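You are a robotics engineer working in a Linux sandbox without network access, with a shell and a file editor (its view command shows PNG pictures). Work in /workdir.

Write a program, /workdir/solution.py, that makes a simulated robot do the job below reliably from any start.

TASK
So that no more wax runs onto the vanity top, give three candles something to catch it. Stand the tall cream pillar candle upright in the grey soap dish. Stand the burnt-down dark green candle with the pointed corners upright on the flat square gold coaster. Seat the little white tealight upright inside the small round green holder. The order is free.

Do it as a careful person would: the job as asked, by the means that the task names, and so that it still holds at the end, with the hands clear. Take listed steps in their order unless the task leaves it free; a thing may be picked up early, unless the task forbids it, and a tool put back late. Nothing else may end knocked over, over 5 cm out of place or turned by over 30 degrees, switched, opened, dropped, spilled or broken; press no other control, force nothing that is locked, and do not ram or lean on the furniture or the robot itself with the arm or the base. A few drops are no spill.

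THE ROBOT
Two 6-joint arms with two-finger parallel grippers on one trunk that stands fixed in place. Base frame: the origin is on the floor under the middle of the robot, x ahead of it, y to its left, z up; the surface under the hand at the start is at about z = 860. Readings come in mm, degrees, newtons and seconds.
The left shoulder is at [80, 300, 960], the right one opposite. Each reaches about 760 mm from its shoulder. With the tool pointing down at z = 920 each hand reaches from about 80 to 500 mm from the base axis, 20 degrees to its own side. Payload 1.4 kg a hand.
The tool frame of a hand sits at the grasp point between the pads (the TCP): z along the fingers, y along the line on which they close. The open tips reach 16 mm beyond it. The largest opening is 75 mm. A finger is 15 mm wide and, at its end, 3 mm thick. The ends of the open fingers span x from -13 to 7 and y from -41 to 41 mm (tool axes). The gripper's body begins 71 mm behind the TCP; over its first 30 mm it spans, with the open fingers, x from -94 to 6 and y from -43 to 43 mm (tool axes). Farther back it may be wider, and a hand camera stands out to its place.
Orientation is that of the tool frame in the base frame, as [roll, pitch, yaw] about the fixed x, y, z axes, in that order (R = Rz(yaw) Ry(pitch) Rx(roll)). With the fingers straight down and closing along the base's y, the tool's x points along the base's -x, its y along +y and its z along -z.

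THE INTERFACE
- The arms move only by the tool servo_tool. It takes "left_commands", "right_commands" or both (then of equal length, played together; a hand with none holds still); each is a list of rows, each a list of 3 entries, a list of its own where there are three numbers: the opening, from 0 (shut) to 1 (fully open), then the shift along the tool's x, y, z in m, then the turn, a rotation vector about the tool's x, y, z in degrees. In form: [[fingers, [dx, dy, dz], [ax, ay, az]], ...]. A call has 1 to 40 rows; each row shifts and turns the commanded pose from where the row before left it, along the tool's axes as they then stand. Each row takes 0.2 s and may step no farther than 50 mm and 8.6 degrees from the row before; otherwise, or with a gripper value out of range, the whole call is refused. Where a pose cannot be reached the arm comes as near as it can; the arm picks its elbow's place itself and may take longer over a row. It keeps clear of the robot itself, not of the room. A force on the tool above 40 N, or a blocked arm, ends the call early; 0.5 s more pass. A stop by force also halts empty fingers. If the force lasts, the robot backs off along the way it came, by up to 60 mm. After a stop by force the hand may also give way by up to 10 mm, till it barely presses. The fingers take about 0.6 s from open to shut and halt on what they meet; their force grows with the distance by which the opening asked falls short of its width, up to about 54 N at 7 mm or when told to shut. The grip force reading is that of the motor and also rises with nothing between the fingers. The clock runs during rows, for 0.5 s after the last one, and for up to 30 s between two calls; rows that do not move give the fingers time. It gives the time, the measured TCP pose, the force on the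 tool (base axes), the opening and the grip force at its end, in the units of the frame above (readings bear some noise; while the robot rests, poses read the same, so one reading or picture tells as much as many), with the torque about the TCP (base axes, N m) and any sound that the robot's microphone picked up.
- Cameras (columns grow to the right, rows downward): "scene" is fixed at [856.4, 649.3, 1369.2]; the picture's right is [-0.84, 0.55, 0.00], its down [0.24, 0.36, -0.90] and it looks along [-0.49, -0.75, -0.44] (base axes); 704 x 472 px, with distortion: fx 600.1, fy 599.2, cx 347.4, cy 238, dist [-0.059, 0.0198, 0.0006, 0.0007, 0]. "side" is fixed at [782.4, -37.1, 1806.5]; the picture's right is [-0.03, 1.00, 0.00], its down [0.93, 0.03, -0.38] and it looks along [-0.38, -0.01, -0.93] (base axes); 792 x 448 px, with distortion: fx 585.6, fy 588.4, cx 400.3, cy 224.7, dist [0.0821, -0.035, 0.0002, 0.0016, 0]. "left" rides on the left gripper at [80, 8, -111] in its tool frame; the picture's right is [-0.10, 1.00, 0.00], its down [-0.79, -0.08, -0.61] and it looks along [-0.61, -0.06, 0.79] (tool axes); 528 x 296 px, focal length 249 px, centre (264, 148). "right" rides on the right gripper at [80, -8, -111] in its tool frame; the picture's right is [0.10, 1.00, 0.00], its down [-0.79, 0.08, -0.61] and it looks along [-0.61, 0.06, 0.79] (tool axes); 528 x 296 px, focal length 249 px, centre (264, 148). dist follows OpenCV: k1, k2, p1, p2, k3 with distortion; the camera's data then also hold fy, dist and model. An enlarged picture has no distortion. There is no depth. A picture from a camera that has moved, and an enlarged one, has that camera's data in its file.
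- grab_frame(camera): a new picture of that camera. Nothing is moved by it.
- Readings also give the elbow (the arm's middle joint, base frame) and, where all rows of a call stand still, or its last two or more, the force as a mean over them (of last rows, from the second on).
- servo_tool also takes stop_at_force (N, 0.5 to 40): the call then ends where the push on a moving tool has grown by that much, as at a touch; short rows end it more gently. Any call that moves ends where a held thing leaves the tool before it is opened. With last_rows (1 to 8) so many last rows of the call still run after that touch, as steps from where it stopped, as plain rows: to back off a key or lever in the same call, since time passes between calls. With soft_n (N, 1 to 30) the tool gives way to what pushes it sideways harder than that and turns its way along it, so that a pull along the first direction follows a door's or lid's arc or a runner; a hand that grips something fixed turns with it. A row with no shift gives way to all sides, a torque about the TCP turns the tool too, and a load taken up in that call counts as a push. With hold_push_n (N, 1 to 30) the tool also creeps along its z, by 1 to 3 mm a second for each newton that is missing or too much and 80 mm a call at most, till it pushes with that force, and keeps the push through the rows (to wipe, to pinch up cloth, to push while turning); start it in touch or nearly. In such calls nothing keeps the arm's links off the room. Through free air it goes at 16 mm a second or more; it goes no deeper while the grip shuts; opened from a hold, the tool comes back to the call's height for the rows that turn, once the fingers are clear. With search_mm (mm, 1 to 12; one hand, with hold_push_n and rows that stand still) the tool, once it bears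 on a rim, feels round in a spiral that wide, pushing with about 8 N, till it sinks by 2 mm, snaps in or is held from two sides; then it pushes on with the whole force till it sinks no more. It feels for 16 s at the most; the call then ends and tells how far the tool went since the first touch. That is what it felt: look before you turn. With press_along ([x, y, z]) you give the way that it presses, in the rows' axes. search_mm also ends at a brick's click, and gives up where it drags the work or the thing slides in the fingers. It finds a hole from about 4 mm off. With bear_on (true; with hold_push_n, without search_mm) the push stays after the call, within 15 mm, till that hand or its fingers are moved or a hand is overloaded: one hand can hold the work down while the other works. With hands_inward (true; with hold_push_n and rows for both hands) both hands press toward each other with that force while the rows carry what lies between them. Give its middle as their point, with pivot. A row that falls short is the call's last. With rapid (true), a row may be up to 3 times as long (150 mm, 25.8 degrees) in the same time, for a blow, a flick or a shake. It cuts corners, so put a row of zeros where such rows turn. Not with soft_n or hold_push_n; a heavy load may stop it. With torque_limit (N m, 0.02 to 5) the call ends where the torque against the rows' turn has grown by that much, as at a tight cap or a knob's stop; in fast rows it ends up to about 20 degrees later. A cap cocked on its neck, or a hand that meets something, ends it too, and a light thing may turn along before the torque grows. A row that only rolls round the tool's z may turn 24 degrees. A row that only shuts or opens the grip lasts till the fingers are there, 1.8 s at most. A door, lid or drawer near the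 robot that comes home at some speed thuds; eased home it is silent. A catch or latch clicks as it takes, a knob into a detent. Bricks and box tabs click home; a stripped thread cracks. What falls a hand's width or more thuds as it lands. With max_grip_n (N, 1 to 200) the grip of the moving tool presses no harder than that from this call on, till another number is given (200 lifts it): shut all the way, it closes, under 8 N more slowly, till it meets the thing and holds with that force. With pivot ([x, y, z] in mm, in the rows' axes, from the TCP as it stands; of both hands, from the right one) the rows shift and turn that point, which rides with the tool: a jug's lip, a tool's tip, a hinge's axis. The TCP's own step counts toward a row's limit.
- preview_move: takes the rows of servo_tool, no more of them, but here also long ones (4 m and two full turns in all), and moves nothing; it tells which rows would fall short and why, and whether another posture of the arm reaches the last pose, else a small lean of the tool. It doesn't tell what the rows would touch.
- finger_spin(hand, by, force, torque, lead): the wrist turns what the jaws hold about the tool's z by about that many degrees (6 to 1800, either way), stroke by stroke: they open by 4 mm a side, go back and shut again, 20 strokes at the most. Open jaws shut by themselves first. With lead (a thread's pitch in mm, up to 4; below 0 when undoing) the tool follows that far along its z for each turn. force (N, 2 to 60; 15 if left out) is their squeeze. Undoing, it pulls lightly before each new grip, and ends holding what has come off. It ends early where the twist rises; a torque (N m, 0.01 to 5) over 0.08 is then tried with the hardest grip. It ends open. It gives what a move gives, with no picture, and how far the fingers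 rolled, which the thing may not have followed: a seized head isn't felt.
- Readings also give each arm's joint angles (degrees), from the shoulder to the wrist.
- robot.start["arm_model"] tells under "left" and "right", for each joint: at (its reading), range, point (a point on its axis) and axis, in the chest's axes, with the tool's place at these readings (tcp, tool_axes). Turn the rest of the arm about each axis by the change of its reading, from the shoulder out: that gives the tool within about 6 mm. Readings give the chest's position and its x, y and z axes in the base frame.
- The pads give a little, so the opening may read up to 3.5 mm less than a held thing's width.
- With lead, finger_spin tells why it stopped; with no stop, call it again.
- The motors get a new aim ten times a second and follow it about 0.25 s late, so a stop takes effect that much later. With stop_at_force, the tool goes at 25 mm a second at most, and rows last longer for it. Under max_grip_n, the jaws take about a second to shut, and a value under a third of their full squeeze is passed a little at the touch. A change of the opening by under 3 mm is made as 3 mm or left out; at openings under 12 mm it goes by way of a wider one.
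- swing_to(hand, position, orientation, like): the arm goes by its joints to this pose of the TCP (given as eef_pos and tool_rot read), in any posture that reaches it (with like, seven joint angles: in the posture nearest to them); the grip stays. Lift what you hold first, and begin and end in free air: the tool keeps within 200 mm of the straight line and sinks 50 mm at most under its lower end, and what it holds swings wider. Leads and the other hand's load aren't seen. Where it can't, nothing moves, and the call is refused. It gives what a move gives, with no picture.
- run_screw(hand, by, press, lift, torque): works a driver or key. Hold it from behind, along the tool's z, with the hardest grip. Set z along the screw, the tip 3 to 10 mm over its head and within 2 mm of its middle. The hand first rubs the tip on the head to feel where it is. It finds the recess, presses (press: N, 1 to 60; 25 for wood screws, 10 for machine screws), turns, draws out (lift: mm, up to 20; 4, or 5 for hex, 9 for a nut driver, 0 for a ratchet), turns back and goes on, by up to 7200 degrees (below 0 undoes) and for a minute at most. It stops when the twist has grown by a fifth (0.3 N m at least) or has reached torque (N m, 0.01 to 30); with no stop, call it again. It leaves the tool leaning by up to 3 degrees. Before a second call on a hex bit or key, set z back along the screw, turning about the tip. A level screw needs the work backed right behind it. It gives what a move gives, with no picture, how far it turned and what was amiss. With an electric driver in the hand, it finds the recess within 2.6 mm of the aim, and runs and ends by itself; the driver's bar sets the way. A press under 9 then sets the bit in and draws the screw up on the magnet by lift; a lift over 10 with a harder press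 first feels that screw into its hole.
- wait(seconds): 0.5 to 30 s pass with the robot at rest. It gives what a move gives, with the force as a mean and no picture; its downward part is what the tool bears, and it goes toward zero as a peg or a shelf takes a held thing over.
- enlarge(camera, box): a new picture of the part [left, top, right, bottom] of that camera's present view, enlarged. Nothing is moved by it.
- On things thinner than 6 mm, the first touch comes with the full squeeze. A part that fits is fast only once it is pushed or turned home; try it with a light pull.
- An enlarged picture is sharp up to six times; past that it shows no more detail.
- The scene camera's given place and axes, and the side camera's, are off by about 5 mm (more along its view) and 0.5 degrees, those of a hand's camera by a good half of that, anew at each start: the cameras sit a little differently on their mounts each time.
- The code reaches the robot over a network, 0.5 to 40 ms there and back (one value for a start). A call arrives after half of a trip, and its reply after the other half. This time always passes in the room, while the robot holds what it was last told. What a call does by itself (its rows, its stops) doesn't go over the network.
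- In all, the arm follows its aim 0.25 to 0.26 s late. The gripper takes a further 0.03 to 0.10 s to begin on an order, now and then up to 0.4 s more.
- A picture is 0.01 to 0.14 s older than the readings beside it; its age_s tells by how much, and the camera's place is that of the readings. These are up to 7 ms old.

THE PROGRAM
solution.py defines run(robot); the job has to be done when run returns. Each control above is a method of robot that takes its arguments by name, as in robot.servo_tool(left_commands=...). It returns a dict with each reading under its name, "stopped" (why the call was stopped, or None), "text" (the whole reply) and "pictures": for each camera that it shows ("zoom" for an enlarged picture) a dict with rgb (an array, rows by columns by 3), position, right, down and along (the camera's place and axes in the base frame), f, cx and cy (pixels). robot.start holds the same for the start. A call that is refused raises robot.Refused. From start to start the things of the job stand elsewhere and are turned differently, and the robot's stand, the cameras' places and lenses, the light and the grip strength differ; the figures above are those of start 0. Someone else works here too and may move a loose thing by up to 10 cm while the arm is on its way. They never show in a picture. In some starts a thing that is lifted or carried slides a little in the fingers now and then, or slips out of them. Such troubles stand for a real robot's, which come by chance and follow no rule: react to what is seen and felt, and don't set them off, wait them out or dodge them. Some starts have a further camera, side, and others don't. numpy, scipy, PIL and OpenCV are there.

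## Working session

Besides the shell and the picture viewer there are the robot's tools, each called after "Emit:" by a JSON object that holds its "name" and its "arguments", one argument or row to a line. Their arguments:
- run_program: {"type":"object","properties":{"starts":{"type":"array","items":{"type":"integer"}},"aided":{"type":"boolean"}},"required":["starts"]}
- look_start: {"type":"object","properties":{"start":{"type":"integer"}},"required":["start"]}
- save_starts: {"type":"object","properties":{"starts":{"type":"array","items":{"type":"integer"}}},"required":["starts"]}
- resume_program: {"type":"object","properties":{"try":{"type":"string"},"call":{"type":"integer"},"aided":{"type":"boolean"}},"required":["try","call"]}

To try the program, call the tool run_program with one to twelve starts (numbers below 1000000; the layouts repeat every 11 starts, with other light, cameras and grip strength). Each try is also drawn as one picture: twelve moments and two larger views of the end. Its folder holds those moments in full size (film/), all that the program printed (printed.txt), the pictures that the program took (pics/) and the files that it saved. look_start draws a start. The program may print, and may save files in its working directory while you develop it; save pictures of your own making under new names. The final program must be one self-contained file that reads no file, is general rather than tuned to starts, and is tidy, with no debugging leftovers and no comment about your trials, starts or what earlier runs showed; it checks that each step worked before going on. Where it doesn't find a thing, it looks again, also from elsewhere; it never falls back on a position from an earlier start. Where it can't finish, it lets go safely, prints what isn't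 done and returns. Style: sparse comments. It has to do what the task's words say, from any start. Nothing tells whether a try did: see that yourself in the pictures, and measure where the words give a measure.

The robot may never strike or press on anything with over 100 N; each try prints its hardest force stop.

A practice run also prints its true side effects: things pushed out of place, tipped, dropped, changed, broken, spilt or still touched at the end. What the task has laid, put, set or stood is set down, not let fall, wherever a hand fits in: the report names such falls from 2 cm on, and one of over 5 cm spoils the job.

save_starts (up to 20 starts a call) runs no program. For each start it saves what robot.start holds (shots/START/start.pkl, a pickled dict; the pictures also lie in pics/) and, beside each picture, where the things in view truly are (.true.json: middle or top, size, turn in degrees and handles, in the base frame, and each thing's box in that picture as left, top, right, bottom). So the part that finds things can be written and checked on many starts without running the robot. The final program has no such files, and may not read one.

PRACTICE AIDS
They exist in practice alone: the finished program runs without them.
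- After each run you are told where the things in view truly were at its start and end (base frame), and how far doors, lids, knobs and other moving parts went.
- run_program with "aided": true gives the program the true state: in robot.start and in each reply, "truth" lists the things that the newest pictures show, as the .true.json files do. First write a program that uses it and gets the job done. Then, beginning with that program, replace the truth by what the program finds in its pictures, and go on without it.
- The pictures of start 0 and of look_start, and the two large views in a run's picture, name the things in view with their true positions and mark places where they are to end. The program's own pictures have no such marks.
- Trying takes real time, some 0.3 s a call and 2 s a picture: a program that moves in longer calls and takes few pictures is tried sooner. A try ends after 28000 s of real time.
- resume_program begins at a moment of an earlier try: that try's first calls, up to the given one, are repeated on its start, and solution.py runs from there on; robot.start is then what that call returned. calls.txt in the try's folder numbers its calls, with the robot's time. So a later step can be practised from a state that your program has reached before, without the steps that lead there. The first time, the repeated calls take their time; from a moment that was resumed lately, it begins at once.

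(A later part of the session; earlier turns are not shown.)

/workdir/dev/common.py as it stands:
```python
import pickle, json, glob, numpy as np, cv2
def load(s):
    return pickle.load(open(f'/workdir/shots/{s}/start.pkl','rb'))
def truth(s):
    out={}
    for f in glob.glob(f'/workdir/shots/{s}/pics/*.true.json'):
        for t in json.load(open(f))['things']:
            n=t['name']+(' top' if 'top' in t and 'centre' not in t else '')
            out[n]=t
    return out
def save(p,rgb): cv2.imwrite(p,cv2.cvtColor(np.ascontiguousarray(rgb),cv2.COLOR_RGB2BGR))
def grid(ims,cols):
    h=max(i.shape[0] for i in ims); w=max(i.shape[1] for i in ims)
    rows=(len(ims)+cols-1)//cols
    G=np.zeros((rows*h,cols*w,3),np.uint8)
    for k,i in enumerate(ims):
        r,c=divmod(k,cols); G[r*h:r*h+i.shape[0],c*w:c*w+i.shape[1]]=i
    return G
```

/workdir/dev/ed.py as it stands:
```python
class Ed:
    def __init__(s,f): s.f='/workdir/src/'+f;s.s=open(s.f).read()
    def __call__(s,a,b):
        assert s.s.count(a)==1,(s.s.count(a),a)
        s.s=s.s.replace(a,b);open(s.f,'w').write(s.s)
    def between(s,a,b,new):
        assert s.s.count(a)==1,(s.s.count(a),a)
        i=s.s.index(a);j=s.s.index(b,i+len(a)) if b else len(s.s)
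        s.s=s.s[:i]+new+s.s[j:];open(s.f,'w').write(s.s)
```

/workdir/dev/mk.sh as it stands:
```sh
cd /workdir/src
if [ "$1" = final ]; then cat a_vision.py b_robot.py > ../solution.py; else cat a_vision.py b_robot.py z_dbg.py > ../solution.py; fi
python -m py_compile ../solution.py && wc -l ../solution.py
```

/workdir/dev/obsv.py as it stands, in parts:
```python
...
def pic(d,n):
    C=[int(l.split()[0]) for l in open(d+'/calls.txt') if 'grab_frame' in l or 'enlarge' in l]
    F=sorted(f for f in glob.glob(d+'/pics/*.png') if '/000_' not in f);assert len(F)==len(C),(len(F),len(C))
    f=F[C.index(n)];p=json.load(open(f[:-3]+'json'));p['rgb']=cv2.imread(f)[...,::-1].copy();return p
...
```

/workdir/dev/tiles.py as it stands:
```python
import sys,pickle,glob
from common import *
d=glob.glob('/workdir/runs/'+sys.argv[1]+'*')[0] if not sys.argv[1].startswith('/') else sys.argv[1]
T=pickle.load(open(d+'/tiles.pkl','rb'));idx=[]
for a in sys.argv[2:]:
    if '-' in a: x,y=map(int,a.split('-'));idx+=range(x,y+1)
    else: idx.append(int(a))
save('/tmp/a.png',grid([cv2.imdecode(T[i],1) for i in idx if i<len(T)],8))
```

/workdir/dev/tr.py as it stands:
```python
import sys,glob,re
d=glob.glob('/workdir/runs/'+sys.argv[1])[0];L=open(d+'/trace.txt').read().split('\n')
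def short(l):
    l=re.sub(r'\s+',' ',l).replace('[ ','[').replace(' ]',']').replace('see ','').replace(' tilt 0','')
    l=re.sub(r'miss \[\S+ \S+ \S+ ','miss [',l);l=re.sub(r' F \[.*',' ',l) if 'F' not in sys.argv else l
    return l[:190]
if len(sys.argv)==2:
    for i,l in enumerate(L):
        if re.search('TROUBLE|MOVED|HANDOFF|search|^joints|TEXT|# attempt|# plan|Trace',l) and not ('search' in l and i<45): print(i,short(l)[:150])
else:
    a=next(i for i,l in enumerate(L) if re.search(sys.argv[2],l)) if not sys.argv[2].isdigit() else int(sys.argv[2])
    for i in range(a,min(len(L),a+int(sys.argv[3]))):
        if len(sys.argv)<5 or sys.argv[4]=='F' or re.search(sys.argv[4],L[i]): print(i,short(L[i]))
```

```bash
cd /workdir/dev; PYTHONPATH=. python /tmp/e1.py; bash mk.sh; python tr.py 014_start35 | cut -c1-130; for s in 34 42 43; do echo == $s; python tr.py 014_start$s | cut -c1-130 | grep -v "^[0-9]* joints"; done
```

```text
1265 ../solution.py
36 # attempt pillar candle
37 # plan left -15.329096209484481 39
57  t36 c24 pillar left q0.73 c1.00 k0.9 ok HANDOFF [617.1 147.5 860.1] yaw-0 lean0.1 d0.1 err [0.2 0.6 0.6] H [-1.5 -1.5 -0.9 9. 
62  t37 c29 pillar left q0.93 c0.82 k0.8 ok HANDOFF [617.1 147.5 860.1] yaw-0 lean0.1 d0.0 err [0.2 0.6 0.6] H [-1.3 -0. -1.1 4.5 
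106  search soap dish scene True
167 # attempt green candle
168 # plan right 0.6180624718392629 46
187 # TROUBLE the green candle is no longer where it was
219  t134 c130 green left q0.84 c1.00 k0.9 ok MOVED [595.2 89.2 859.9] yaw-0 lean0.1 d70.0 err [-2.8 3.2 -0.1] H [-0.1 1.1 -1.9 4.
221 # attempt green candle
222 # plan right 6.0238874247846255 54
236  t145 c134 green side q0.82 c0.39 k0.8 FAIL MOVED [595.4 89.3 859.9] yaw-0 lean0.1 d0.0 err [-2.6 3.3 -0.1] 
237  t146 c135 green right q0.57 c1.00 k1.0 FAIL MOVED [595.4 89.3 859.9] yaw-0 lean0.1 d0.0 err [-2.6 3.3 -0.1] 
239  t147 c137 green right q0.56 c1.00 k0.9 FAIL MOVED [595.4 89.3 859.9] yaw-0 lean0.1 d0.0 err [-2.6 3.3 -0.1] 
241  t149 c139 green side q0.81 c0.40 k0.8 FAIL MOVED [595.4 89.3 859.9] yaw-0 lean0.1 d0.0 err [-2.6 3.3 -0.1] 
243  t151 c141 green right q0.57 c1.00 k0.9 FAIL MOVED [595.3 89.1 859.9] yaw-0 lean0.1 d0.0 err [-2.7 3.1 -0.1] 
247  t154 c145 green side q0.81 c0.43 k0.8 FAIL MOVED [595.3 89.1 859.9] yaw-0 lean0.1 d0.0 err [-2.7 3.1 -0.1] 
304  t180 c198 coaste right q0.65 c0.89 k0.8 FAIL MOVED [541.6 -120.5 859.7] yaw-0 lean0.1 d0.0 err [1.6 -0.5 -0.3] 
350  search coaster scene False
351  search coaster side False
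352  search coaster left False
353  search coaster right False
361  t206 c247 coaste left q0.70 c0.84 k0.1 ok HANDOFF [542.4 -120.3 859.7] yaw0 lean0.2 d0.1 err [2.4 -0.3 -0.3] H [0.3 2.1 -3.1 
375  t210 c259 green side q0.75 c0.42 k0.5 FAIL HANDOFF [552.1 -115.5 892.] yaw-1 lean4.2 d0.0 err [-14.2 10.6 23.9] tilt 2 
379  search coaster scene False
380  search coaster side False
381  search coaster left False
382  search coaster right False
385 # TROUBLE the coaster is out of this grip's reach
419  t231 c283 green side q0.61 c1.00 k0.5 FAIL MOVED [563.6 -124.5 860.3] yaw-0 lean1.8 d0.0 err [2.6 -0.3 -1.7] 
423 # attempt tealight
424 # plan left -38.95058970579787 18
525  t294 c346 green side q0.58 c1.00 k0.5 FAIL MOVED [564.3 -124.2 860.7] yaw0 lean0.8 d0.0 err [2.7 -0.1 -1.3] 
532 # attempt green candle
535 # plan right 1.2404608785544617 30
549  t309 c354 coaste right q0.74 c0.59 k0.7 FAIL MOVED [541.9 -119.6 859.6] yaw0 lean0.1 d0.0 err [1.9 0.4 -0.4] 
550  t310 c354 green right q0.55 c0.96 k0.9 FAIL MOVED [563.8 -124.3 859.8] yaw0 lean0.0 d0.0 err [1.8 -0.3 -2.2] 
565  t319 c369 green scene q0.66 c0.60 k0.7 FAIL MOVED [564.2 -124.3 859.8] yaw-0 lean0.0 d0.0 err [-7.8 0.7 -2.2] tilt 2 
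567 # TROUBLE the green candle is no longer where it was
574  t321 c376 coaste right q0.81 c0.64 k0.8 ok MOVED [603.2 -77.1 859.6] yaw8 lean0.1 d74.6 err [63.2 42.9 -0.4] H [0.9 -8.2 -4.8
579  t323 c379 coaste scene q1.00 c0.62 k0.8 ok MOVED [541.1 -120.5 859.6] yaw0 lean0.1 d75.8 err [1.1 -0.5 -0.4] 
580  t324 c379 green scene q0.66 c1.00 k0.6 ok MOVED [572.6 -126.2 859.8] yaw-12 lean0.0 d9.3 err [0.6 -1.2 -2.2] tilt 1 
582  t326 c380 green side q0.57 c1.00 k0.6 FAIL MOVED [572.6 -126.2 859.8] yaw-12 lean0.0 d0.0 err [0.6 -1.2 -2.2] tilt 1 
599 # attempt green candle
600 # plan right -11.237783280967918 30
613  t350 c388 coaste right q0.78 c0.51 k0.9 FAIL MOVED [541.1 -120.5 859.6] yaw0 lean0.1 d0.0 err [1.1 -0.5 -0.4] 
619 # TROUBLE the green candle is no longer where it was
626  t355 c398 coaste right q0.74 c0.54 k0.8 FAIL MOVED [541.1 -120.5 859.6] yaw0 lean0.1 d0.0 err [1.1 -0.5 -0.4] 
634  t360 c402 green side q0.59 c1.00 k0.6 FAIL MOVED [572.5 -126.2 859.9] yaw-13 lean0.0 d0.0 err [0.5 -1.2 -2.1] tilt 1 
655 # attempt green candle
656 # plan right -11.238296244151613 30
669  t384 c410 coaste right q0.77 c0.49 k0.9 FAIL MOVED [541.2 -120.6 859.5] yaw0 lean0.1 d0.0 err [1.2 -0.6 -0.5] 
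688 # TROUBLE the green candle is no longer where it was
701  t398 c436 green scene q0.55 c1.00 k0.5 FAIL MOVED [573.3 -126.1 859.9] yaw-13 lean0.0 d0.0 err [-12.7 0.9 -1.1] tilt 2 
703  t400 c437 green side q0.61 c1.00 k0.6 FAIL MOVED [573.3 -126.1 859.9] yaw-13 lean0.0 d0.0 err [-12.7 0.9 -1.1] tilt 2 
711  t407 c439 green scene q0.63 c1.00 k0.7 FAIL MOVED [573.3 -126.2 859.9] yaw-13 lean0.0 d0.0 err [-12.7 0.8 -1.1] tilt 2 
717  t413 c440 green side q0.64 c1.00 k0.7 FAIL MOVED [573.3 -126.2 859.9] yaw-13 lean0.0 d0.0 err [-12.7 0.8 -1.1] tilt 2 
723  search green candle scene False
725  search green candle side True
729 # attempt green candle
730 # plan right 57.13170205362074 42
745  t434 c453 coaste right q0.94 c0.65 k0.7 ok HANDOFF [541.5 -121.5 859.4] yaw0 lean0.1 d1.2 err [1.5 -1.5 -0.6] H [-2.1 1.5 2.2
746  t435 c453 green right q0.78 c0.88 k0.8 ok HANDOFF [588.2 -128.1 860.1] yaw-33 lean0.0 d0.0 err [2.3 -1.1 -0.9] tilt 2 H [-1.6
747  t436 c453 tealig right q0.79 c1.00 k0.9 ok HANDOFF [464.4 137.1 868.3] yaw16 lean0.5 d0.1 err [0.3 -0.8 0.8] H [-0.8 3.6 1.6 
749  t437 c455 green right q0.67 c1.00 k0.7 ok HANDOFF [588.2 -128. 860.1] yaw-33 lean0.1 d0.0 err [2.2 -1. -0.9] tilt 2 H [-1.2 3
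776  t448 c476 coaste right q0.86 c0.82 k0.6 ok HANDOFF [540.7 -122.2 859.4] yaw0 lean0.1 d0.2 err [0.7 -2.2 -0.6] H [-1. 4.4 0.4 
779  t450 c478 coaste right q0.76 c0.89 k0.4 ok HANDOFF [540.5 -122.1 859.4] yaw0 lean0.1 d0.2 err [0.5 -2.1 -0.6] H [0.8 4.1 -1.3
801  t464 c492 coaste left q0.65 c0.50 k0.0 FAIL HANDOFF [540.2 -122. 859.2] yaw0 lean0.1 d0.0 err [0.2 -2. -0.8] 
841 joints left [0. 0.6 -0.4 1. 0.8 1.]
842 joints right [1.2 -0.9 -0. 2.4 2.3 -0.3]
== 34
34 # attempt pillar candle
35 # plan left -18.73840743628328 33
82  search soap dish scene False
83  search soap dish left False
86  search soap dish right True
87 # TROUBLE the soap dish is out of this grip's reach
125  search soap dish scene False
127  search soap dish left True
130 # attempt pillar candle
132 # plan left -11.20752986573289 33
142  t70 c87 soap d left q0.95 c0.75 k0.9 ok HANDOFF [552. 307.6 859.9] yaw89 lean0.0 d0.2 err [9. 1.6 -0.1] H [0.1 0.6 -0.8 -7.1 
143  t71 c87 pillar left q0.99 c1.00 k0.9 ok HANDOFF [568. 199.3 860.] yaw7 lean0.1 d0.2 err [5. 8.4 0.5] H [-0.3 0.5 -0.5 -0.6 9.
178  search soap dish scene False
179  search soap dish left False
182  search soap dish right False
188  search soap dish scene False
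189  search soap dish left False
192  search soap dish right False
198  search soap dish scene False
199  search soap dish left False
202  search soap dish right False
209  search soap dish scene False
210  search soap dish left False
213  search soap dish right False
221  search soap dish scene False
222  search soap dish left False
225  search soap dish right False
260 # attempt green candle
261 # plan right -0.1895733720528483 42
277  t141 c189 green right q0.93 c1.00 k0.9 ok HANDOFF [603.9 -24.3 860.] yaw-2 lean0.1 d0.1 err [3.9 7.7 -0.] H [-2. 1. -1.4 -1.1
298  t150 c205 coaste right q1.00 c0.50 k0.7 ok HANDOFF [544.7 -164.6 859.8] yaw-0 lean0.1 d0.1 err [4.7 5.4 -0.2] H [-1. 0.8 -2.6
306  t155 c210 green scene q0.80 c0.78 k0.7 ok HANDOFF [549.4 -165.8 887.1] yaw1 lean2.2 d5.9 err [7.1 2.2 3.] tilt 2 
356 # attempt tealight
357 # plan left -39.23417957477678 27
== 42
37 # attempt pillar candle
38 # plan left -6.884851231213144 39
45  t26 c20 green side q0.57 c1.00 k0.8 FAIL MOVED [652.2 19.2 860.] yaw1 lean0.0 d0.0 err [2.3 1.2 0.] 
61  t37 c29 pillar left q0.80 c1.00 k0.9 ok HANDOFF [635.6 229.2 860.3] yaw-1 lean0.1 d0.0 err [0.6 -0.8 0.8] H [0.9 1. 0.1 9.9 2.
164 # attempt green candle
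165 # plan left 4.403483813078655 54
172  t100 c101 green scene q0.88 c1.00 k0.9 ok MOVED [628.8 -46.5 860.] yaw2 lean0.1 d67.5 err [-1.2 -0.5 -0.] 
184 # TROUBLE the green candle is no longer where it was
214 # attempt green candle
215 # plan right 12.015885857343655 40
248  t147 c138 green right q0.81 c0.93 k0.9 ok MOVED [629.5 -46.1 862.] yaw1 lean2.5 d2.5 err [-1.4 -0.4 0.9] tilt 4 H [-1.2 1. 2.
254  search coaster scene False
255  search coaster side False
257  search coaster left True
338 # attempt tealight
339 # plan left -48.980029485937685 33
382  t224 c217 tealig right q0.80 c0.44 k0.7 FAIL HANDOFF [445.1 -143.7 883.2] yaw-3 lean0.1 d0.0 err [-2.9 0.3 1.7] 
== 43
31  t16 c18 soap d left q0.88 c0.81 k1.0 ok HANDOFF [466.8 311.5 860.] yaw4 lean0.1 d1.0 err [2.8 6.5 0.] H [-1.6 -1.2 4.6 9. -9.5
33 # attempt pillar candle
34 # plan left -10.555132604952604 33
42  t22 c21 holder left q0.97 c0.78 k0.9 ok HANDOFF [490.5 112.2 860.] yaw0 lean0.1 d1.1 err [0.5 5.2 -0.] H [-0.6 0.7 3.6 2.9 10.
140 # attempt green candle
141 # plan right 3.874216907421385 44
159 # TROUBLE the green candle is no longer where it was
166  t84 c107 green right q0.89 c1.00 k0.9 ok MOVED [668.4 66.9 859.9] yaw-1 lean0.1 d83.7 err [-1.6 2.9 -0.1] H [0.2 0.6 -4.5 4.9
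182 # attempt green candle
183 # plan left 9.053900325847312 52
281 # attempt tealight
282 # plan left -37.987822763940834 15
```

```bash
cd /workdir/dev; python tr.py 014_start35 221 165 "green|#|coast" | cut -c1-125 | awk 'NR<100'; python tiles.py 014_start35 134 145 146 147 149 151 155 160 180 206 210 231 310 319 321 324
```

```text
221 # attempt green candle
222 # plan right 6.0238874247846255 54
223 # approach right green candle 6.0238874247846255 54
227  t136 c133 green scene q0.50 c1.00 k0.7 FAIL [595.2 89.2 859.9] yaw-0 lean0.1 d0.0 err [-2.8 3.2 -0.1] 
230  t139 c133 coaste scene q1.00 c1.00 k1.0 ok [540.4 -120.2 859.8] yaw0 lean0.1 d0.1 err [0.4 -0.2 -0.2] 
234  t143 c134 coaste side q1.00 c1.00 k1.0 ok [540.5 -120.2 859.8] yaw0 lean0.1 d0.1 err [0.5 -0.2 -0.2] 
236  t145 c134 green side q0.82 c0.39 k0.8 FAIL MOVED [595.4 89.3 859.9] yaw-0 lean0.1 d0.0 err [-2.6 3.3 -0.1] 
237  t146 c135 green right q0.57 c1.00 k1.0 FAIL MOVED [595.4 89.3 859.9] yaw-0 lean0.1 d0.0 err [-2.6 3.3 -0.1] 
239  t147 c137 green right q0.56 c1.00 k0.9 FAIL MOVED [595.4 89.3 859.9] yaw-0 lean0.1 d0.0 err [-2.6 3.3 -0.1] 
240  t148 c138 green scene q0.40 c1.00 k0.7 FAIL [595.4 89.3 859.9] yaw-0 lean0.1 d0.0 err [-2.6 3.3 -0.1] 
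241  t149 c139 green side q0.81 c0.40 k0.8 FAIL MOVED [595.4 89.3 859.9] yaw-0 lean0.1 d0.0 err [-2.6 3.3 -0.1] 
242  t150 c140 green left q0.78 c1.00 k0.9 ok [595.3 89.1 859.9] yaw-0 lean0.1 d0.2 err [-2.7 3.1 -0.1] H [-0.2 1.1 -1.9 4.2 
243  t151 c141 green right q0.57 c1.00 k0.9 FAIL MOVED [595.3 89.1 859.9] yaw-0 lean0.1 d0.0 err [-2.7 3.1 -0.1] 
245  t152 c143 green right q0.51 c1.00 k1.0 FAIL [595.3 89.1 859.9] yaw-0 lean0.1 d0.0 err [-2.7 3.1 -0.1] 
246  t153 c144 green scene q0.39 c1.00 k0.7 FAIL [595.3 89.1 859.9] yaw-0 lean0.1 d0.0 err [-2.7 3.1 -0.1] 
247  t154 c145 green side q0.81 c0.43 k0.8 FAIL MOVED [595.3 89.1 859.9] yaw-0 lean0.1 d0.0 err [-2.7 3.1 -0.1] 
248  t155 c146 green left q0.82 c0.88 k0.9 ok [595.3 89. 859.9] yaw-0 lean0.1 d0.1 err [-2.7 3. -0.1] H [-0.2 1.1 -1.9 4.3 0.
249  t156 c147 green right q0.51 c1.00 k1.0 FAIL [595.3 89. 859.9] yaw-0 lean0.1 d0.0 err [-2.7 3. -0.1] 
253  t157 c151 green right q0.34 c1.00 k0.9 FAIL [595.3 89. 859.9] yaw-0 lean0.1 d0.0 err [-2.7 4. -0.1] 
254  t158 c152 green scene q0.42 c1.00 k0.7 FAIL [595.3 89. 859.9] yaw-0 lean0.1 d0.0 err [-2.7 4. -0.1] 
255  t159 c153 green left q0.88 c0.64 k0.9 ok [595.4 88.2 859.9] yaw0 lean0.1 d0.7 err [-2.6 3.3 -0.1] H [-0.2 1.1 -1.9 4.3 0
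256  t160 c154 green right q0.32 c1.00 k0.9 FAIL [595.4 88.2 859.9] yaw0 lean0.1 d0.0 err [-2.6 3.3 -0.1] 
265  t161 c163 green right q0.47 c1.00 k0.9 FAIL [595.4 88.2 859.9] yaw0 lean0.1 d0.0 err [-3.6 4.3 -0.1] 
266  t162 c164 green scene q0.36 c0.49 k0.7 FAIL [595.4 88.2 859.9] yaw0 lean0.1 d0.0 err [-3.6 4.3 -0.1] 
267  t163 c165 green left q0.81 c0.44 k0.9 ok [595.9 87.2 859.9] yaw0 lean0.1 d1.2 err [-3.1 3.2 -0.1] H [-0.2 1. -1.9 4.4 0.
268  t164 c166 green right q0.31 c1.00 k0.6 FAIL [595.9 87.2 859.9] yaw0 lean0.1 d0.0 err [-3.1 3.2 -0.1] 
279 # grip right green candle
281  t165 c178 green right q0.34 c0.96 k0.6 FAIL [595.2 89.4 860.2] yaw5 lean0.0 d0.0 err [-12.8 9.4 0.2] 
282 # lift right green candle
285  t166 c181 green scene q0.72 c0.40 k0.8 ok [582.7 93.5 898.2] yaw4 lean3.7 d15.8 err [-19.2 15.6 19.2] tilt 1 
286  t167 c181 coaste scene q1.00 c1.00 k1.0 ok [541.3 -120. 859.8] yaw0 lean0.1 d0.1 err [1.3 0. -0.2] 
287  t168 c182 coaste side q1.00 c1.00 k1.0 ok [541.4 -120.1 859.8] yaw0 lean0.1 d0.2 err [1.4 -0.1 -0.2] 
288  t169 c183 green right q0.30 c0.98 k0.5 FAIL [582.4 93.2 898.4] yaw4 lean3.8 d0.0 err [-19.6 15.3 19.4] tilt 1 
289 # carry right green candle [541.4 -120.1 884.8]
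291  t170 c185 green right q0.30 c0.95 k0.6 FAIL [573.5 59.3 899.1] yaw4 lean3.6 d0.0 err [-17.3 11.5 19.] tilt 1 
292  t171 c186 coaste scene q1.00 c1.00 k1.0 ok [541.4 -120.2 859.8] yaw0 lean0.1 d0.2 err [1.4 -0.2 -0.2] 
293  t172 c187 coaste side q1.00 c1.00 k1.0 ok [541.5 -120.3 859.8] yaw0 lean0.1 d0.1 err [1.5 -0.3 -0.2] 
295  t173 c189 green right q0.35 c0.93 k0.6 FAIL [568. 23.4 897.8] yaw3 lean3.0 d0.0 err [-16.8 11. 17.8] tilt 2 
296  t174 c190 coaste scene q1.00 c0.53 k1.0 ok [541.5 -120.4 859.8] yaw0 lean0.1 d0.0 err [1.5 -0.4 -0.2] 
297  t175 c191 coaste side q0.96 c1.00 k0.9 ok [541.6 -120.5 859.8] yaw0 lean0.1 d0.1 err [1.6 -0.5 -0.2] 
299  t176 c193 green right q0.37 c0.96 k0.6 FAIL [563.1 -12.5 891.2] yaw2 lean2.2 d0.0 err [-16.4 10.4 17.2] tilt 2 
300  t177 c194 coaste side q0.80 c0.64 k0.8 ok [541.6 -120.5 859.8] yaw0 lean0.1 d0.0 err [1.6 -0.5 -0.2] 
302  t178 c196 green right q0.42 c0.96 k0.7 FAIL [554.1 -48.7 890.9] yaw2 lean1.6 d0.0 err [-15.4 10.6 16.9] tilt 3 
303  t179 c197 coaste left q0.93 c0.82 k0.5 ok [541.6 -120.5 859.7] yaw-0 lean0.1 d0.1 err [1.6 -0.5 -0.3] H [-0.2 1. -2.1 3.
304  t180 c198 coaste right q0.65 c0.89 k0.8 FAIL MOVED [541.6 -120.5 859.7] yaw-0 lean0.1 d0.0 err [1.6 -0.5 -0.3] 
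306  t181 c200 green right q0.36 c0.95 k0.7 FAIL [549.5 -85.7 888.6] yaw1 lean0.8 d0.0 err [-14.7 9.9 16.6] tilt 3 
307  t182 c200 coaste right q0.20 c1.00 k0.5 FAIL [541.6 -120.5 859.7] yaw-0 lean0.1 d0.0 err [1.6 -0.5 -0.3] 
308  t183 c201 coaste left q0.80 c0.81 k0.2 ok [541.5 -120.4 859.7] yaw0 lean0.1 d0.1 err [1.5 -0.4 -0.3] H [-0.2 0.9 -2.1 3.
309  t184 c202 coaste right q0.37 c0.49 k0.0 FAIL [541.5 -120.4 859.7] yaw0 lean0.1 d0.0 err [1.5 -0.4 -0.3] 
311  t185 c204 green right q0.47 c0.93 k0.8 FAIL [542.2 -119.2 884.8] yaw0 lean0.3 d0.0 err [-14.9 8.6 15.8] tilt 4 
312  t186 c204 coaste right q0.00 c0.69 k0.0 FAIL [541.5 -120.4 859.7] yaw0 lean0.1 d0.0 err [1.5 -0.4 -0.3] 
313  t187 c205 coaste scene q0.73 c0.51 k0.4 ok [541.3 -120.6 859.7] yaw-0 lean0.1 d0.3 err [1.3 -0.6 -0.3] 
314  t188 c206 coaste right q0.24 c1.00 k0.0 FAIL [541.3 -120.6 859.7] yaw-0 lean0.1 d0.0 err [1.3 -0.6 -0.3] 
315 # line_up right green candle 0.26516846061858157
316  t189 c207 green scene q0.56 c0.49 k0.7 ok [540.3 -118.9 889.2] yaw0 lean1.7 d4.9 err [-17.6 8.8 20.2] tilt 4 
317  t190 c207 coaste scene q0.64 c0.54 k0.4 ok [541.8 -120.7 859.7] yaw-0 lean0.1 d0.1 err [1.8 -0.7 -0.3] 
318  t191 c208 green right q0.39 c0.97 k0.6 FAIL [540.3 -119. 889.2] yaw0 lean1.7 d0.0 err [-17.6 8.6 20.2] tilt 4 
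319  t192 c208 coaste right q0.21 c0.72 k0.0 FAIL [541.8 -120.7 859.7] yaw-0 lean0.1 d0.0 err [1.8 -0.7 -0.3] 
326  t193 c215 green scene q0.61 c0.51 k0.7 ok [548.2 -118.2 878.3] yaw-0 lean1.8 d1.2 err [-16.7 8.5 16.3] tilt 1 
327  t194 c216 coaste left q0.83 c0.78 k0.1 ok [541.9 -120.4 859.7] yaw0 lean0.1 d0.2 err [2. -0.4 -0.3] H [-0.3 0.9 -2.1 3.9
328  t195 c217 coaste right q0.00 c1.00 k0.0 FAIL [541.9 -120.4 859.7] yaw0 lean0.1 d0.0 err [2. -0.4 -0.3] 
329  t196 c217 green right q0.60 c0.90 k0.9 ok [548. -117.4 881.2] yaw-1 lean1.5 d2.9 err [-15.3 9.2 19.2] tilt 1 H [-2.9 -2.
336  t197 c224 green scene q0.56 c0.54 k0.8 ok [554. -117. 880.] yaw0 lean3.6 d2.8 err [-15.5 7.7 17.9] 
337  t198 c225 coaste left q0.79 c0.82 k0.1 ok [542.4 -120.3 859.7] yaw0 lean0.2 d0.3 err [2.4 -0.3 -0.3] H [-0.3 0.9 -2.1 3.
338  t199 c226 coaste right q0.12 c0.81 k0.5 FAIL [542.4 -120.3 859.7] yaw0 lean0.2 d0.0 err [2.4 -0.3 -0.3] 
339  t200 c226 green right q0.62 c0.87 k0.8 ok [553.5 -117.1 880.7] yaw-0 lean2.8 d0.8 err [-15.6 7.9 18.7] H [-3.5 -3.1 0.2 
346  t201 c233 green scene q0.48 c0.53 k0.8 FAIL [553.5 -115.1 881.5] yaw0 lean3.9 d0.0 err [-16.4 9.8 19.5] 
347  t202 c234 coaste left q0.13 c0.82 k0.1 FAIL [542.4 -120.3 859.7] yaw0 lean0.2 d0.0 err [2.4 -0.3 -0.3] 
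348  t203 c235 coaste right q0.01 c1.00 k0.0 FAIL [542.4 -120.3 859.7] yaw0 lean0.2 d0.0 err [2.4 -0.3 -0.3] 
349  t204 c235 green right q0.69 c0.87 k0.8 ok [552.8 -115. 882.] yaw-0 lean2.9 d0.8 err [-16.5 10. 20.] H [-3.5 -3.4 -0.1 -2
350  search coaster scene False
351  search coaster side False
352  search coaster left False
353  search coaster right False
360  t205 c246 green scene q0.50 c0.64 k0.7 FAIL [553.8 -115.1 883.6] yaw0 lean3.3 d0.0 err [-15. 8.3 19.5] tilt 1 
361  t206 c247 coaste left q0.70 c0.84 k0.1 ok HANDOFF [542.4 -120.3 859.7] yaw0 lean0.2 d0.1 err [2.4 -0.3 -0.3] H [0.3 2.1 
362  t207 c248 coaste right q0.14 c1.00 k0.1 FAIL [542.4 -120.3 859.7] yaw0 lean0.2 d0.0 err [2.4 -0.3 -0.3] 
363  t208 c248 green right q0.70 c0.88 k0.8 ok [552.7 -115.3 883.4] yaw0 lean1.2 d0.5 err [-14.8 8.2 19.4] tilt 1 H [-3.6 -3.
370 # lower right [542.4 -120.3 861.7]
374  t209 c258 green scene q0.56 c0.67 k0.7 ok [552.1 -115.5 892.] yaw-1 lean4.2 d3.2 err [-14.2 10.6 23.9] tilt 2 
375  t210 c259 green side q0.75 c0.42 k0.5 FAIL HANDOFF [552.1 -115.5 892.] yaw-1 lean4.2 d0.0 err [-14.2 10.6 23.9] tilt 2 
376  t211 c260 coaste left q0.13 c0.94 k0.1 FAIL [542.4 -120.5 859.7] yaw0 lean0.2 d0.0 err [2.4 -0.5 -0.3] 
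377  t212 c261 coaste right q0.00 c1.00 k0.0 FAIL [542.4 -120.5 859.7] yaw0 lean0.2 d0.0 err [2.4 -0.5 -0.3] 
378  t213 c261 green right q0.75 c0.87 k0.8 ok [551.2 -115.7 891.9] yaw-1 lean4.1 d0.5 err [-15.1 10.3 23.8] tilt 2 H [-2.2 -
379  search coaster scene False
380  search coaster side False
381  search coaster left False
382  search coaster right False
385 # TROUBLE the coaster is out of this grip's reach
```

View /tmp/a.png

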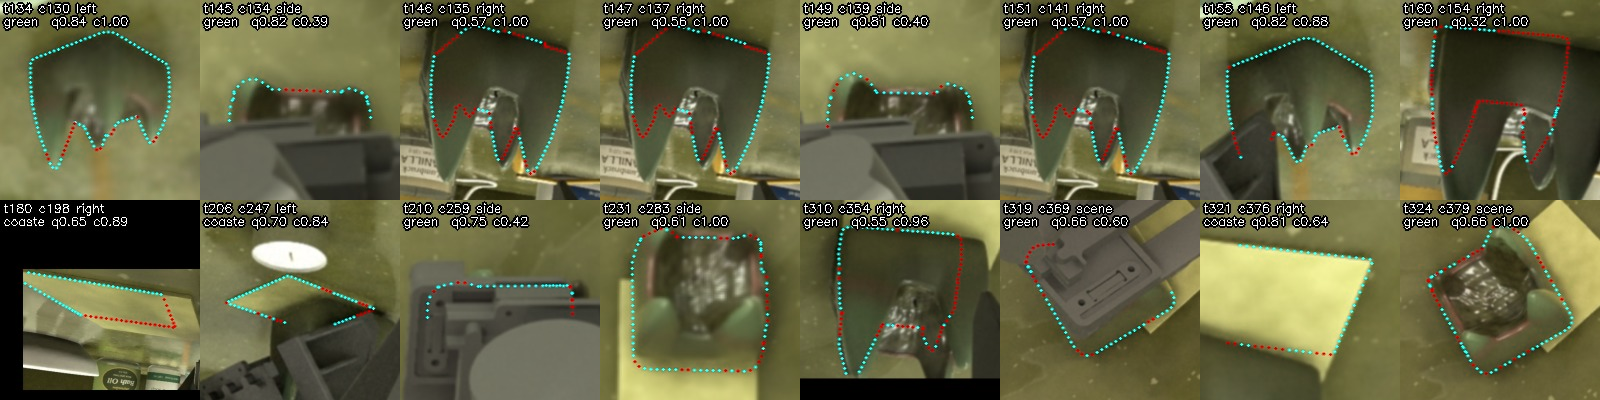

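```bash
cd /workdir/dev; python - <<'EOF'
import pickle
L=pickle.load(open('../runs/014_start35/log.pkl','rb'))
last=None
for i,(k,kw,r) in enumerate(L):
    for t in r.get('truth') or []:
        if t['name']=='burnt-down candle':
            s=(tuple(t['centre']),t.get('turn'),t.get('tilt'))
            if last is None or abs(s[1]-last[1])>3 or max(abs(a-b) for a,b in zip(s[0],last[0]))>6: print(i,s);last=s
print(t)
EOF
python tr.py 014_start35 168 54 "green|#" | cut -c1-170
```

```text
0 ((600.0, 18.0, 892.0), None, 0)
168 # plan right 0.6180624718392629 46
169 # approach right green candle 0.6180624718392629 46
174  t101 c108 green scene q0.32 c1.00 k0.5 FAIL [599.8 19.4 859.9] yaw-0 lean0.1 d0.0 err [1.8 -66.5 -0.1] 
181  t108 c110 green right q0.00 c1.00 k0.0 FAIL [599.9 19.4 859.9] yaw-0 lean0.1 d0.0 err [1.9 -66.5 -0.1] 
183  t109 c112 green right q0.00 c1.00 k0.0 FAIL [599.9 19.4 859.9] yaw-0 lean0.1 d0.0 err [1.9 -66.5 -0.1] 
184  t110 c113 green scene q0.26 c1.00 k0.4 FAIL [599.9 19.4 859.9] yaw-0 lean0.1 d0.0 err [1.9 -66.5 -0.1] 
185  t111 c114 green left q0.32 c1.00 k0.6 FAIL [599.9 19.4 859.9] yaw-0 lean0.1 d0.0 err [1.9 -66.5 -0.1] 
186  t112 c115 green right q0.00 c1.00 k0.0 FAIL [599.9 19.4 859.9] yaw-0 lean0.1 d0.0 err [1.9 -66.5 -0.1] 
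187 # TROUBLE the green candle is no longer where it was
188 # withdraw right green candle
194  t113 c121 green right q0.06 c0.70 k0.0 FAIL [599.9 19.4 859.9] yaw-0 lean0.1 d0.0 err [1.9 -66.5 -0.1] 
196 # park right
198  t114 c124 green scene q0.25 c1.00 k0.5 FAIL [599.9 19.4 859.9] yaw-0 lean0.1 d0.0 err [1.9 -66.5 -0.1] 
201  t117 c125 green side q0.27 c1.00 k0.5 FAIL [600. 19.2 859.9] yaw-0 lean0.1 d0.0 err [2. -66.8 -0.1] 
202  t118 c126 green left q0.27 c1.00 k0.7 FAIL [600. 19.2 859.9] yaw-0 lean0.1 d0.0 err [2. -66.8 -0.1] 
203  t119 c127 green right q0.30 c0.62 k0.4 FAIL [600. 19.2 859.9] yaw-0 lean0.1 d0.0 err [2. -66.8 -0.1] 
204 # survey
208  t123 c128 green scene q0.33 c1.00 k0.5 FAIL [600.1 19.2 859.9] yaw-0 lean0.1 d0.0 err [2.1 -66.7 -0.1] 
216  t131 c129 green side q0.26 c1.00 k0.5 FAIL [600.1 19.3 859.9] yaw-0 lean0.1 d0.0 err [2.1 -66.6 -0.1] 
219  t134 c130 green left q0.84 c1.00 k0.9 ok MOVED [595.2 89.2 859.9] yaw-0 lean0.1 d70.0 err [-2.8 3.2 -0.1] H [-0.1 1.1 -1.9 4.2 0.7 -4.6]
220 # done? green candle False [55.1 209.4 -1.6] lean 0.1
221 # attempt green candleTraceback (most recent call last):
  File "<stdin>", line 8, in <module>
TypeError: unsupported operand type(s) for -: 'NoneType' and 'NoneType'
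```

```bash
cd /workdir/dev; python - <<'EOF'
import pickle
L=pickle.load(open('../runs/014_start35/log.pkl','rb'))
last=None
for i,(k,kw,r) in enumerate(L):
    for t in r.get('truth') or []:
        if t['name']=='burnt-down candle':
            if i==0: print(t)
            key=[k for k in t if 'turn' in k or 'yaw' in k][0]
            s=(tuple(t['centre']),t[key],t.get('tilt'))
            if last is None or abs(s[1]-last[1])>3 or max(abs(a-b) for a,b in zip(s[0],last[0]))>16: print(i,s);last=s
EOF
python tiles.py 014_start35 101 114 117 118 119 123 131 134 136 150 157 161 163 165 169 170
```

```text
{'name': 'burnt-down candle', 'centre': [600.0, 18.0, 892.0], 'size': [63.0, 60.0, 64.0], 'yaw': -90.0, 'tilt': 0, 'foot_top_z': [860.0, 924.0]}
0 ((600.0, 18.0, 892.0), -90.0, 0)
107 ((598.0, 86.0, 892.0), -90.0, 0)
180 ((601.0, 76.0, 911.0), -90.0, 1)
184 ((590.0, 46.0, 912.0), -90.0, 1)
188 ((584.0, 11.0, 912.0), -91.0, 2)
192 ((579.0, -24.0, 906.0), -92.0, 2)
195 ((569.0, -60.0, 906.0), -92.0, 3)
199 ((564.0, -96.0, 904.0), -93.0, 3)
203 ((557.0, -128.0, 901.0), -93.0, 4)
366 ((570.0, -125.0, 894.0), -100.0, 1)
421 ((574.0, -126.0, 893.0), -106.0, 3)
422 ((585.0, -126.0, 893.0), -122.0, 2)
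471 ((581.0, -130.0, 915.0), -124.0, 2)
475 ((563.0, -132.0, 913.0), -152.0, 3)
477 ((547.0, -122.0, 920.0), -179.0, 3)
481 ((540.0, -119.0, 897.0), -180.0, 2)
```

View /tmp/a.png

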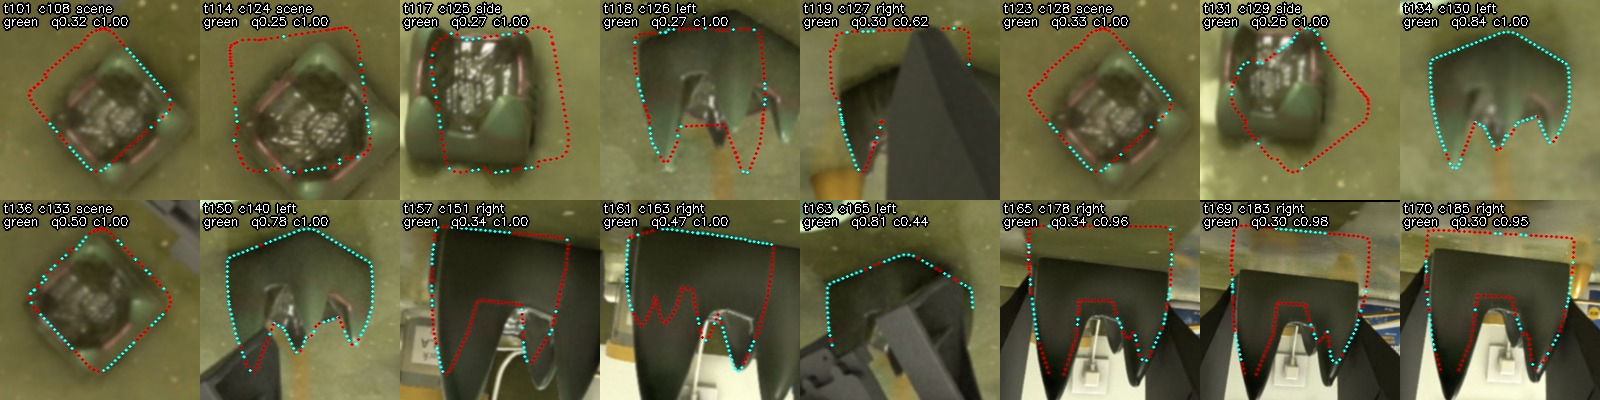

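```bash
cd /workdir/dev; grep -n " right .*H \[\|fingers" ../runs/014_start35/trace.txt | sed 's/  */ /g; s/\[ /[/g' | awk -F: '$1<345 || $1>740' | sed 's/yaw.*err/err/' | cut -c1-150; python tr.py 014_start35 223 14 | cut -c1-140; cat free.py; cat obsv.py | head -30
```

```text
5: fingers left fingers q0.85 [0. -0.1 0. -1.7 -1.2 2.2]
9: fingers right fingers q0.87 [-0.1 -0.1 -0.1 -1.4 -0.6 -2.5]
330: t196 c217 see green right q0.60 c0.90 k0.9 ok [548. -117.4 881.2] err [-15.3 9.2 19.2] tilt 1 H [-2.9 -2.8 -0.2 -1.3 4.4 -11.9]
340: t200 c226 see green right q0.62 c0.87 k0.8 ok [553.5 -117.1 880.7] err [-15.6 7.9 18.7] tilt 0 H [-3.5 -3.1 0.2 -2.5 3.6 -10.2]
746: t434 c453 see coaste right q0.94 c0.65 k0.7 ok HANDOFF [541.5 -121.5 859.4] err [1.5 -1.5 -0.6] tilt 0 H [-2.1 1.5 2.2 13.9 -2.8 6.1]
747: t435 c453 see green right q0.78 c0.88 k0.8 ok HANDOFF [588.2 -128.1 860.1] err [2.3 -1.1 -0.9] tilt 2 H [-1.6 1.7 1.1 16.4 -4. 2.8]
748: t436 c453 see tealig right q0.79 c1.00 k0.9 ok HANDOFF [464.4 137.1 868.3] err [0.3 -0.8 0.8] tilt 0 H [-0.8 3.6 1.6 2.1 5.3 3.1]
750: t437 c455 see green right q0.67 c1.00 k0.7 ok HANDOFF [588.2 -128. 860.1] err [2.2 -1. -0.9] tilt 2 H [-1.2 3.1 1.4 13.6 -3.2 3.6]
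754: t438 c459 see green right q0.65 c1.00 k0.7 ok [587.5 -128.6 860.1] err [1.5 -1.6 -0.9] tilt 2 H [-1.6 3.2 1.4 14.3 -1.5 6.3]
757: t439 c462 see green right q0.71 c1.00 k0.7 ok [587.3 -128.6 860.1] err [1.3 -1.6 -0.9] tilt 2 H [-2. 3.1 1. 15. -4.3 6.2]
760: t440 c465 see green right q0.63 c0.97 k0.7 ok [587.4 -128.4 860.1] err [1.4 -1.4 -0.9] tilt 2 H [-2. 2.8 0.8 16.5 -5.1 6.3]
765: t441 c469 see green right q0.68 c0.87 k0.7 ok [586. -129.3 860.2] err [-0.3 -4.5 -0.8] tilt 2 H [-2. 2.8 0.8 16.6 -5.1 6.3]
772: t445 c474 see green right q0.63 c0.95 k0.8 ok [582. -132.2 883.5] err [0.6 -3.2 -0.5] tilt 2 H [-2. 2.8 0.7 15.6 -2.9 8.5]
773: t446 c474 see coaste right q0.95 c0.96 k0.7 ok [540.9 -122.3 859.4] err [0.9 -2.3 -0.6] tilt 0 H [-2.2 3.4 1.7 14.3 -2.1 7.2]
776: t447 c476 see green right q0.71 c0.95 k0.9 ok [555.9 -134.7 885.7] err [-7.9 -2.9 4.7] tilt 3 H [-1.5 2.5 1.3 17.3 -4.8 3.6]
777: t448 c476 see coaste right q0.86 c0.82 k0.6 ok HANDOFF [540.7 -122.2 859.4] err [0.7 -2.2 -0.6] tilt 0 H [-1. 4.4 0.4 14.7 -8.3 10.2]
779: t449 c478 see green right q0.80 c0.95 k0.9 ok [538.1 -127.9 889.1] err [-9.7 -5.7 1.1] tilt 3 H [-0.7 3.3 0. 15.3 -13.2 7.7]
780: t450 c478 see coaste right q0.76 c0.89 k0.4 ok HANDOFF [540.5 -122.1 859.4] err [0.5 -2.1 -0.6] tilt 0 H [0.8 4.1 -1.3 9.4 -10.9 12.3]
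784: t453 c480 see green right q0.79 c0.95 k0.9 ok [546.2 -125.1 888.7] err [-0.5 -1.4 0.6] tilt 3 H [1.1 4.4 -1.6 9.5 -9.7 13.3]
785: t454 c480 see coaste right q0.93 c0.91 k0.4 ok [539.8 -121.6 859.2] err [-0.2 -1.6 -0.8] tilt 0 H [1.1 4.4 -1.5 9.6 -9.8 12.9]
790: t457 c484 see green right q0.69 c0.95 k0.9 ok [538.5 -120.7 866.9] err [-0.2 -1.6 -0.1] tilt 2 H [1.3 4.5 -1.5 10.4 -9.1 14. ]
791: t458 c484 see coaste right q0.84 c0.54 k0.1 ok [539.6 -121.5 859.2] err [-0.4 -1.5 -0.8] tilt 0 H [1.3 4.6 -1.5 10.4 -8.6 13.2]
796: t461 c489 see green right q0.72 c0.95 k0.9 ok [539.2 -121.9 868.4] err [0.4 -0.8 0.4] tilt 1 H [1.4 4.7 -1.5 10.3 -8.8 13.8]
797: t462 c489 see coaste right q0.88 c0.54 k0.1 ok [540.2 -122. 859.2] err [0.2 -2. -0.8] tilt 0 H [1.4 4.7 -1.4 10.1 -9. 13.5]
803: t465 c493 see green right q0.65 c0.95 k0.9 ok [540.5 -122. 862.5] err [0.4 -0.9 0.5] tilt 1 H [1.5 4.9 -1.5 10.1 -8.7 13.7]
804: t466 c493 see coaste right q0.87 c0.54 k0.1 ok [540.2 -121.8 859.2] err [0.2 -1.8 -0.8] tilt 0 H [1.4 4.9 -1.4 9.7 -8.8 13.4]
812: t467 c499 see green right q0.76 c0.82 k0.9 ok [541.6 -120.7 859.7] err [1.8 -0.7 -2.3] tilt 0 H [1.4 4.7 -1.5 10.4 -11. 13.1]
813: t468 c499 see coaste right q0.88 c0.53 k0.2 ok [540.1 -121.8 859.2] err [0.1 -1.8 -0.8] tilt 0 H [1.7 4.4 -1.5 8.5 -11.6 12.3]
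223 # approach right green candle 6.0238874247846255 54
224  c131 155s mv r n17 at [530.7 78.6 970.2] miss [0.1 -3.7 4.3] sag [0.6 -1.5 1.5] gap 74.9 0.0 
225  c132 156s mv r n1 at [531.6 81.3 955.5] miss [1. -1.1 -0.4] sag [0.6 -1.5 1.5] gap 74.9 0.0 
226  t135 c133 pillar scene q1.00 c1.00 k1.0 ok [479.7 368.1 870.2] yaw23 lean0.1 d0.1 err [-0.4 1.1 0.7] 
227  t136 c133 green scene q0.50 c1.00 k0.7 FAIL [595.2 89.2 859.9] yaw-0 lean0.1 d0.0 err [-2.8 3.2 -0.1] 
228  t137 c133 holder scene q0.98 c0.56 k1.0 ok [461.3 138.3 860.3] yaw0 lean0.2 d0.3 err [-0.7 0.4 0.3] 
229  t138 c133 soap d scene q0.99 c0.86 k1.0 ok [480.1 366.4 859.9] yaw75 lean0.1 d0.1 err [0. 1.4 -0.1] 
230  t139 c133 coaste scene q1.00 c1.00 k1.0 ok [540.4 -120.2 859.8] yaw0 lean0.1 d0.1 err [0.4 -0.2 -0.2] 
231  t140 c134 holder side q0.85 c0.74 k1.0 ok [461.6 138.5 860.3] yaw1 lean0.2 d0.3 err [-0.4 0.5 0.3] 
232  t141 c134 tealig side q0.50 c1.00 k0.9 FAIL [476.1 -36.9 860.] yaw-0 lean0.0 d0.0 err [0.1 0.1 0.5] 
233  t142 c134 pillar side q0.86 c1.00 k0.9 ok [479.8 368.1 870.2] yaw23 lean0.1 d0.1 err [-0.3 1. 0.7] 
234  t143 c134 coaste side q1.00 c1.00 k1.0 ok [540.5 -120.2 859.8] yaw0 lean0.1 d0.1 err [0.5 -0.2 -0.2] 
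235  t144 c134 soap d side q0.94 c0.76 k0.9 ok [480. 366.4 859.9] yaw75 lean0.1 d0.1 err [0. 1.4 -0.1] 
236  t145 c134 green side q0.82 c0.39 k0.8 FAIL MOVED [595.4 89.3 859.9] yaw-0 lean0.1 d0.0 err [-2.6 3.3 -0.1] 
from obsv import *
def freefit(name,v,rel,shape=None,starts=((0,0,0),(0,5,0),(0,-5,0),(0,0,5),(0,0,-5)),spread=(3,3,3,8,8,8)):
    b=Belief([name,'c']);v.camera='c';b.put('c',np.eye(4),[.001]*6);b.put(name,rel,spread)
    if shape: b.shapes[name]=shape
    like=v.likeness(SHAPES[name])
    M=[m for m in (b.match(name,v,like,np.r_[0,0,0,s],NONE) for s in starts) if m]
    m=max(M,key=lambda m:m.quality)
    s,cov,cost=b.solve(v,m,b.prior(m.names,None,NONE),m.step,4)
    return nudge(rel,s[:6]),m.quality,cost,[round(x.quality,2) for x in M]
if __name__=='__main__':
    d=glob.glob('/workdir/runs/'+sys.argv[1])[0];name=[n for n in SHAPES if n.startswith(sys.argv[2])][0]
    O={o['n']:o for o in pickle.load(open(d+'/obs.pkl','rb')) if o['name']==name}
    L=pickle.load(open(d+'/log.pkl','rb'))
    ns=list(map(int,sys.argv[3:]));o=O[ns[0]];W=camera_pose(pic(d,ns[0]))@o['rel']
    for n in ns:
        p=pic(d,n);C=camera_pose(p);rel,q,c,qs=freefit(name,View('c',p),inverse(C)@W)
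        X=C@rel;j=[l[2] for l in L[:n] if l[0]=='servo_tool'][-1]
        print(n,qs,'candle in read frame',X[:3,3],turn_of(X),j[o['cam']+'_joint angles'],p.get('age_s'))
import sys,pickle,glob,json
from common import *
exec(open('/workdir/src/a_vision.py').read())
np.set_printoptions(precision=2,suppress=True,linewidth=200)
def pic(d,n):
    C=[int(l.split()[0]) for l in open(d+'/calls.txt') if 'grab_frame' in l or 'enlarge' in l]
    F=sorted(f for f in glob.glob(d+'/pics/*.png') if '/000_' not in f);assert len(F)==len(C),(len(F),len(C))
    f=F[C.index(n)];p=json.load(open(f[:-3]+'json'));p['rgb']=cv2.imread(f)[...,::-1].copy();return p
def obs(name,pats=('008',)):
    out=[]
    for pat in pats:
      for d in sorted(glob.glob(f'/workdir/runs/{pat}*')):
        try: O=pickle.load(open(d+'/obs.pkl','rb'))
        except Exception: continue
        for o in O:
            if o['name']==name: o['d']=d;out.append(o)
    return out
def crop(rgb,px,size,pts=()):
    c=(px.max(0)+px.min(0))/2;r=(px.max(0)-px.min(0)).max()*.6+3;k=size/2/r
    A=np.array([[k,0,size/2-c[0]*k+(k-1)/2],[0,k,size/2-c[1]*k+(k-1)/2]])
    im=cv2.warpAffine(np.ascontiguousarray(rgb),A,(size,size),flags=cv2.INTER_CUBIC)
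    for u in pts: cv2.circle(im,tuple(np.round(((u-c)*k+size/2-.5)*16).astype(int)),14,(255,0,0),-1,cv2.LINE_AA,4)
    return im
if __name__=='__main__':
    name=sys.argv[1];O=obs(name,sys.argv[3:] or ('008',));print(len(O),O[0]['truth']);sh=SHAPES[name];ims=[];last=[]
    for o in O:
        e=inverse(o['rel'])[:3,3];u=e/norm(e)
        key=np.r_[u*10,np.log(norm(e))*3] if sh.period else np.r_[u[2]*14,np.log(norm(e))*3]
        if o['held'] or o['cover']<.9 or any(norm(key-k)<float(sys.argv[2]) for k in last): continue
        last.append(key);p=pic(o['d'],o['n']);v=View(o['cam'],p);px=v.pixels(apply(o['rel'],v.outline(sh,o['rel'],60)[0]))
```

```bash
cd /workdir/dev; cat post.py; python - <<'EOF'
from obsv import *
d='/workdir/runs/014_start35'
ims=[]
for n in (135,133,455,354):
    p=pic(d,n);ims.append(cv2.resize(p['rgb'],(640,360) if n!=133 else (537,360),interpolation=cv2.INTER_CUBIC))
W=np.zeros((720,1280,3),np.uint8)
for i,m in enumerate(ims): W[i//2*360:i//2*360+360,i%2*640:i%2*640+m.shape[1]]=m
save('/tmp/a.png',W)
EOF
```

```text
from obsv import *
# post.py RUN NAME n...  : posterior outlines, large
d=glob.glob('/workdir/runs/'+sys.argv[1])[0];name=[n for n in SHAPES if n.startswith(sys.argv[2])][0];ims=[]
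for o in pickle.load(open(d+'/obs.pkl','rb')):
    if o['name']==name and str(o['n']) in sys.argv[3:]:
        p=pic(d,o['n']);v=View(o['cam'],p);px=v.pixels(apply(o['rel'],v.outline(SHAPES[name],o['rel'],60)[0]))
        ims.append(crop((255*(p['rgb']/255)**.55).astype(np.uint8),px,390,px))
save('/tmp/a.png',grid(ims,4))
```

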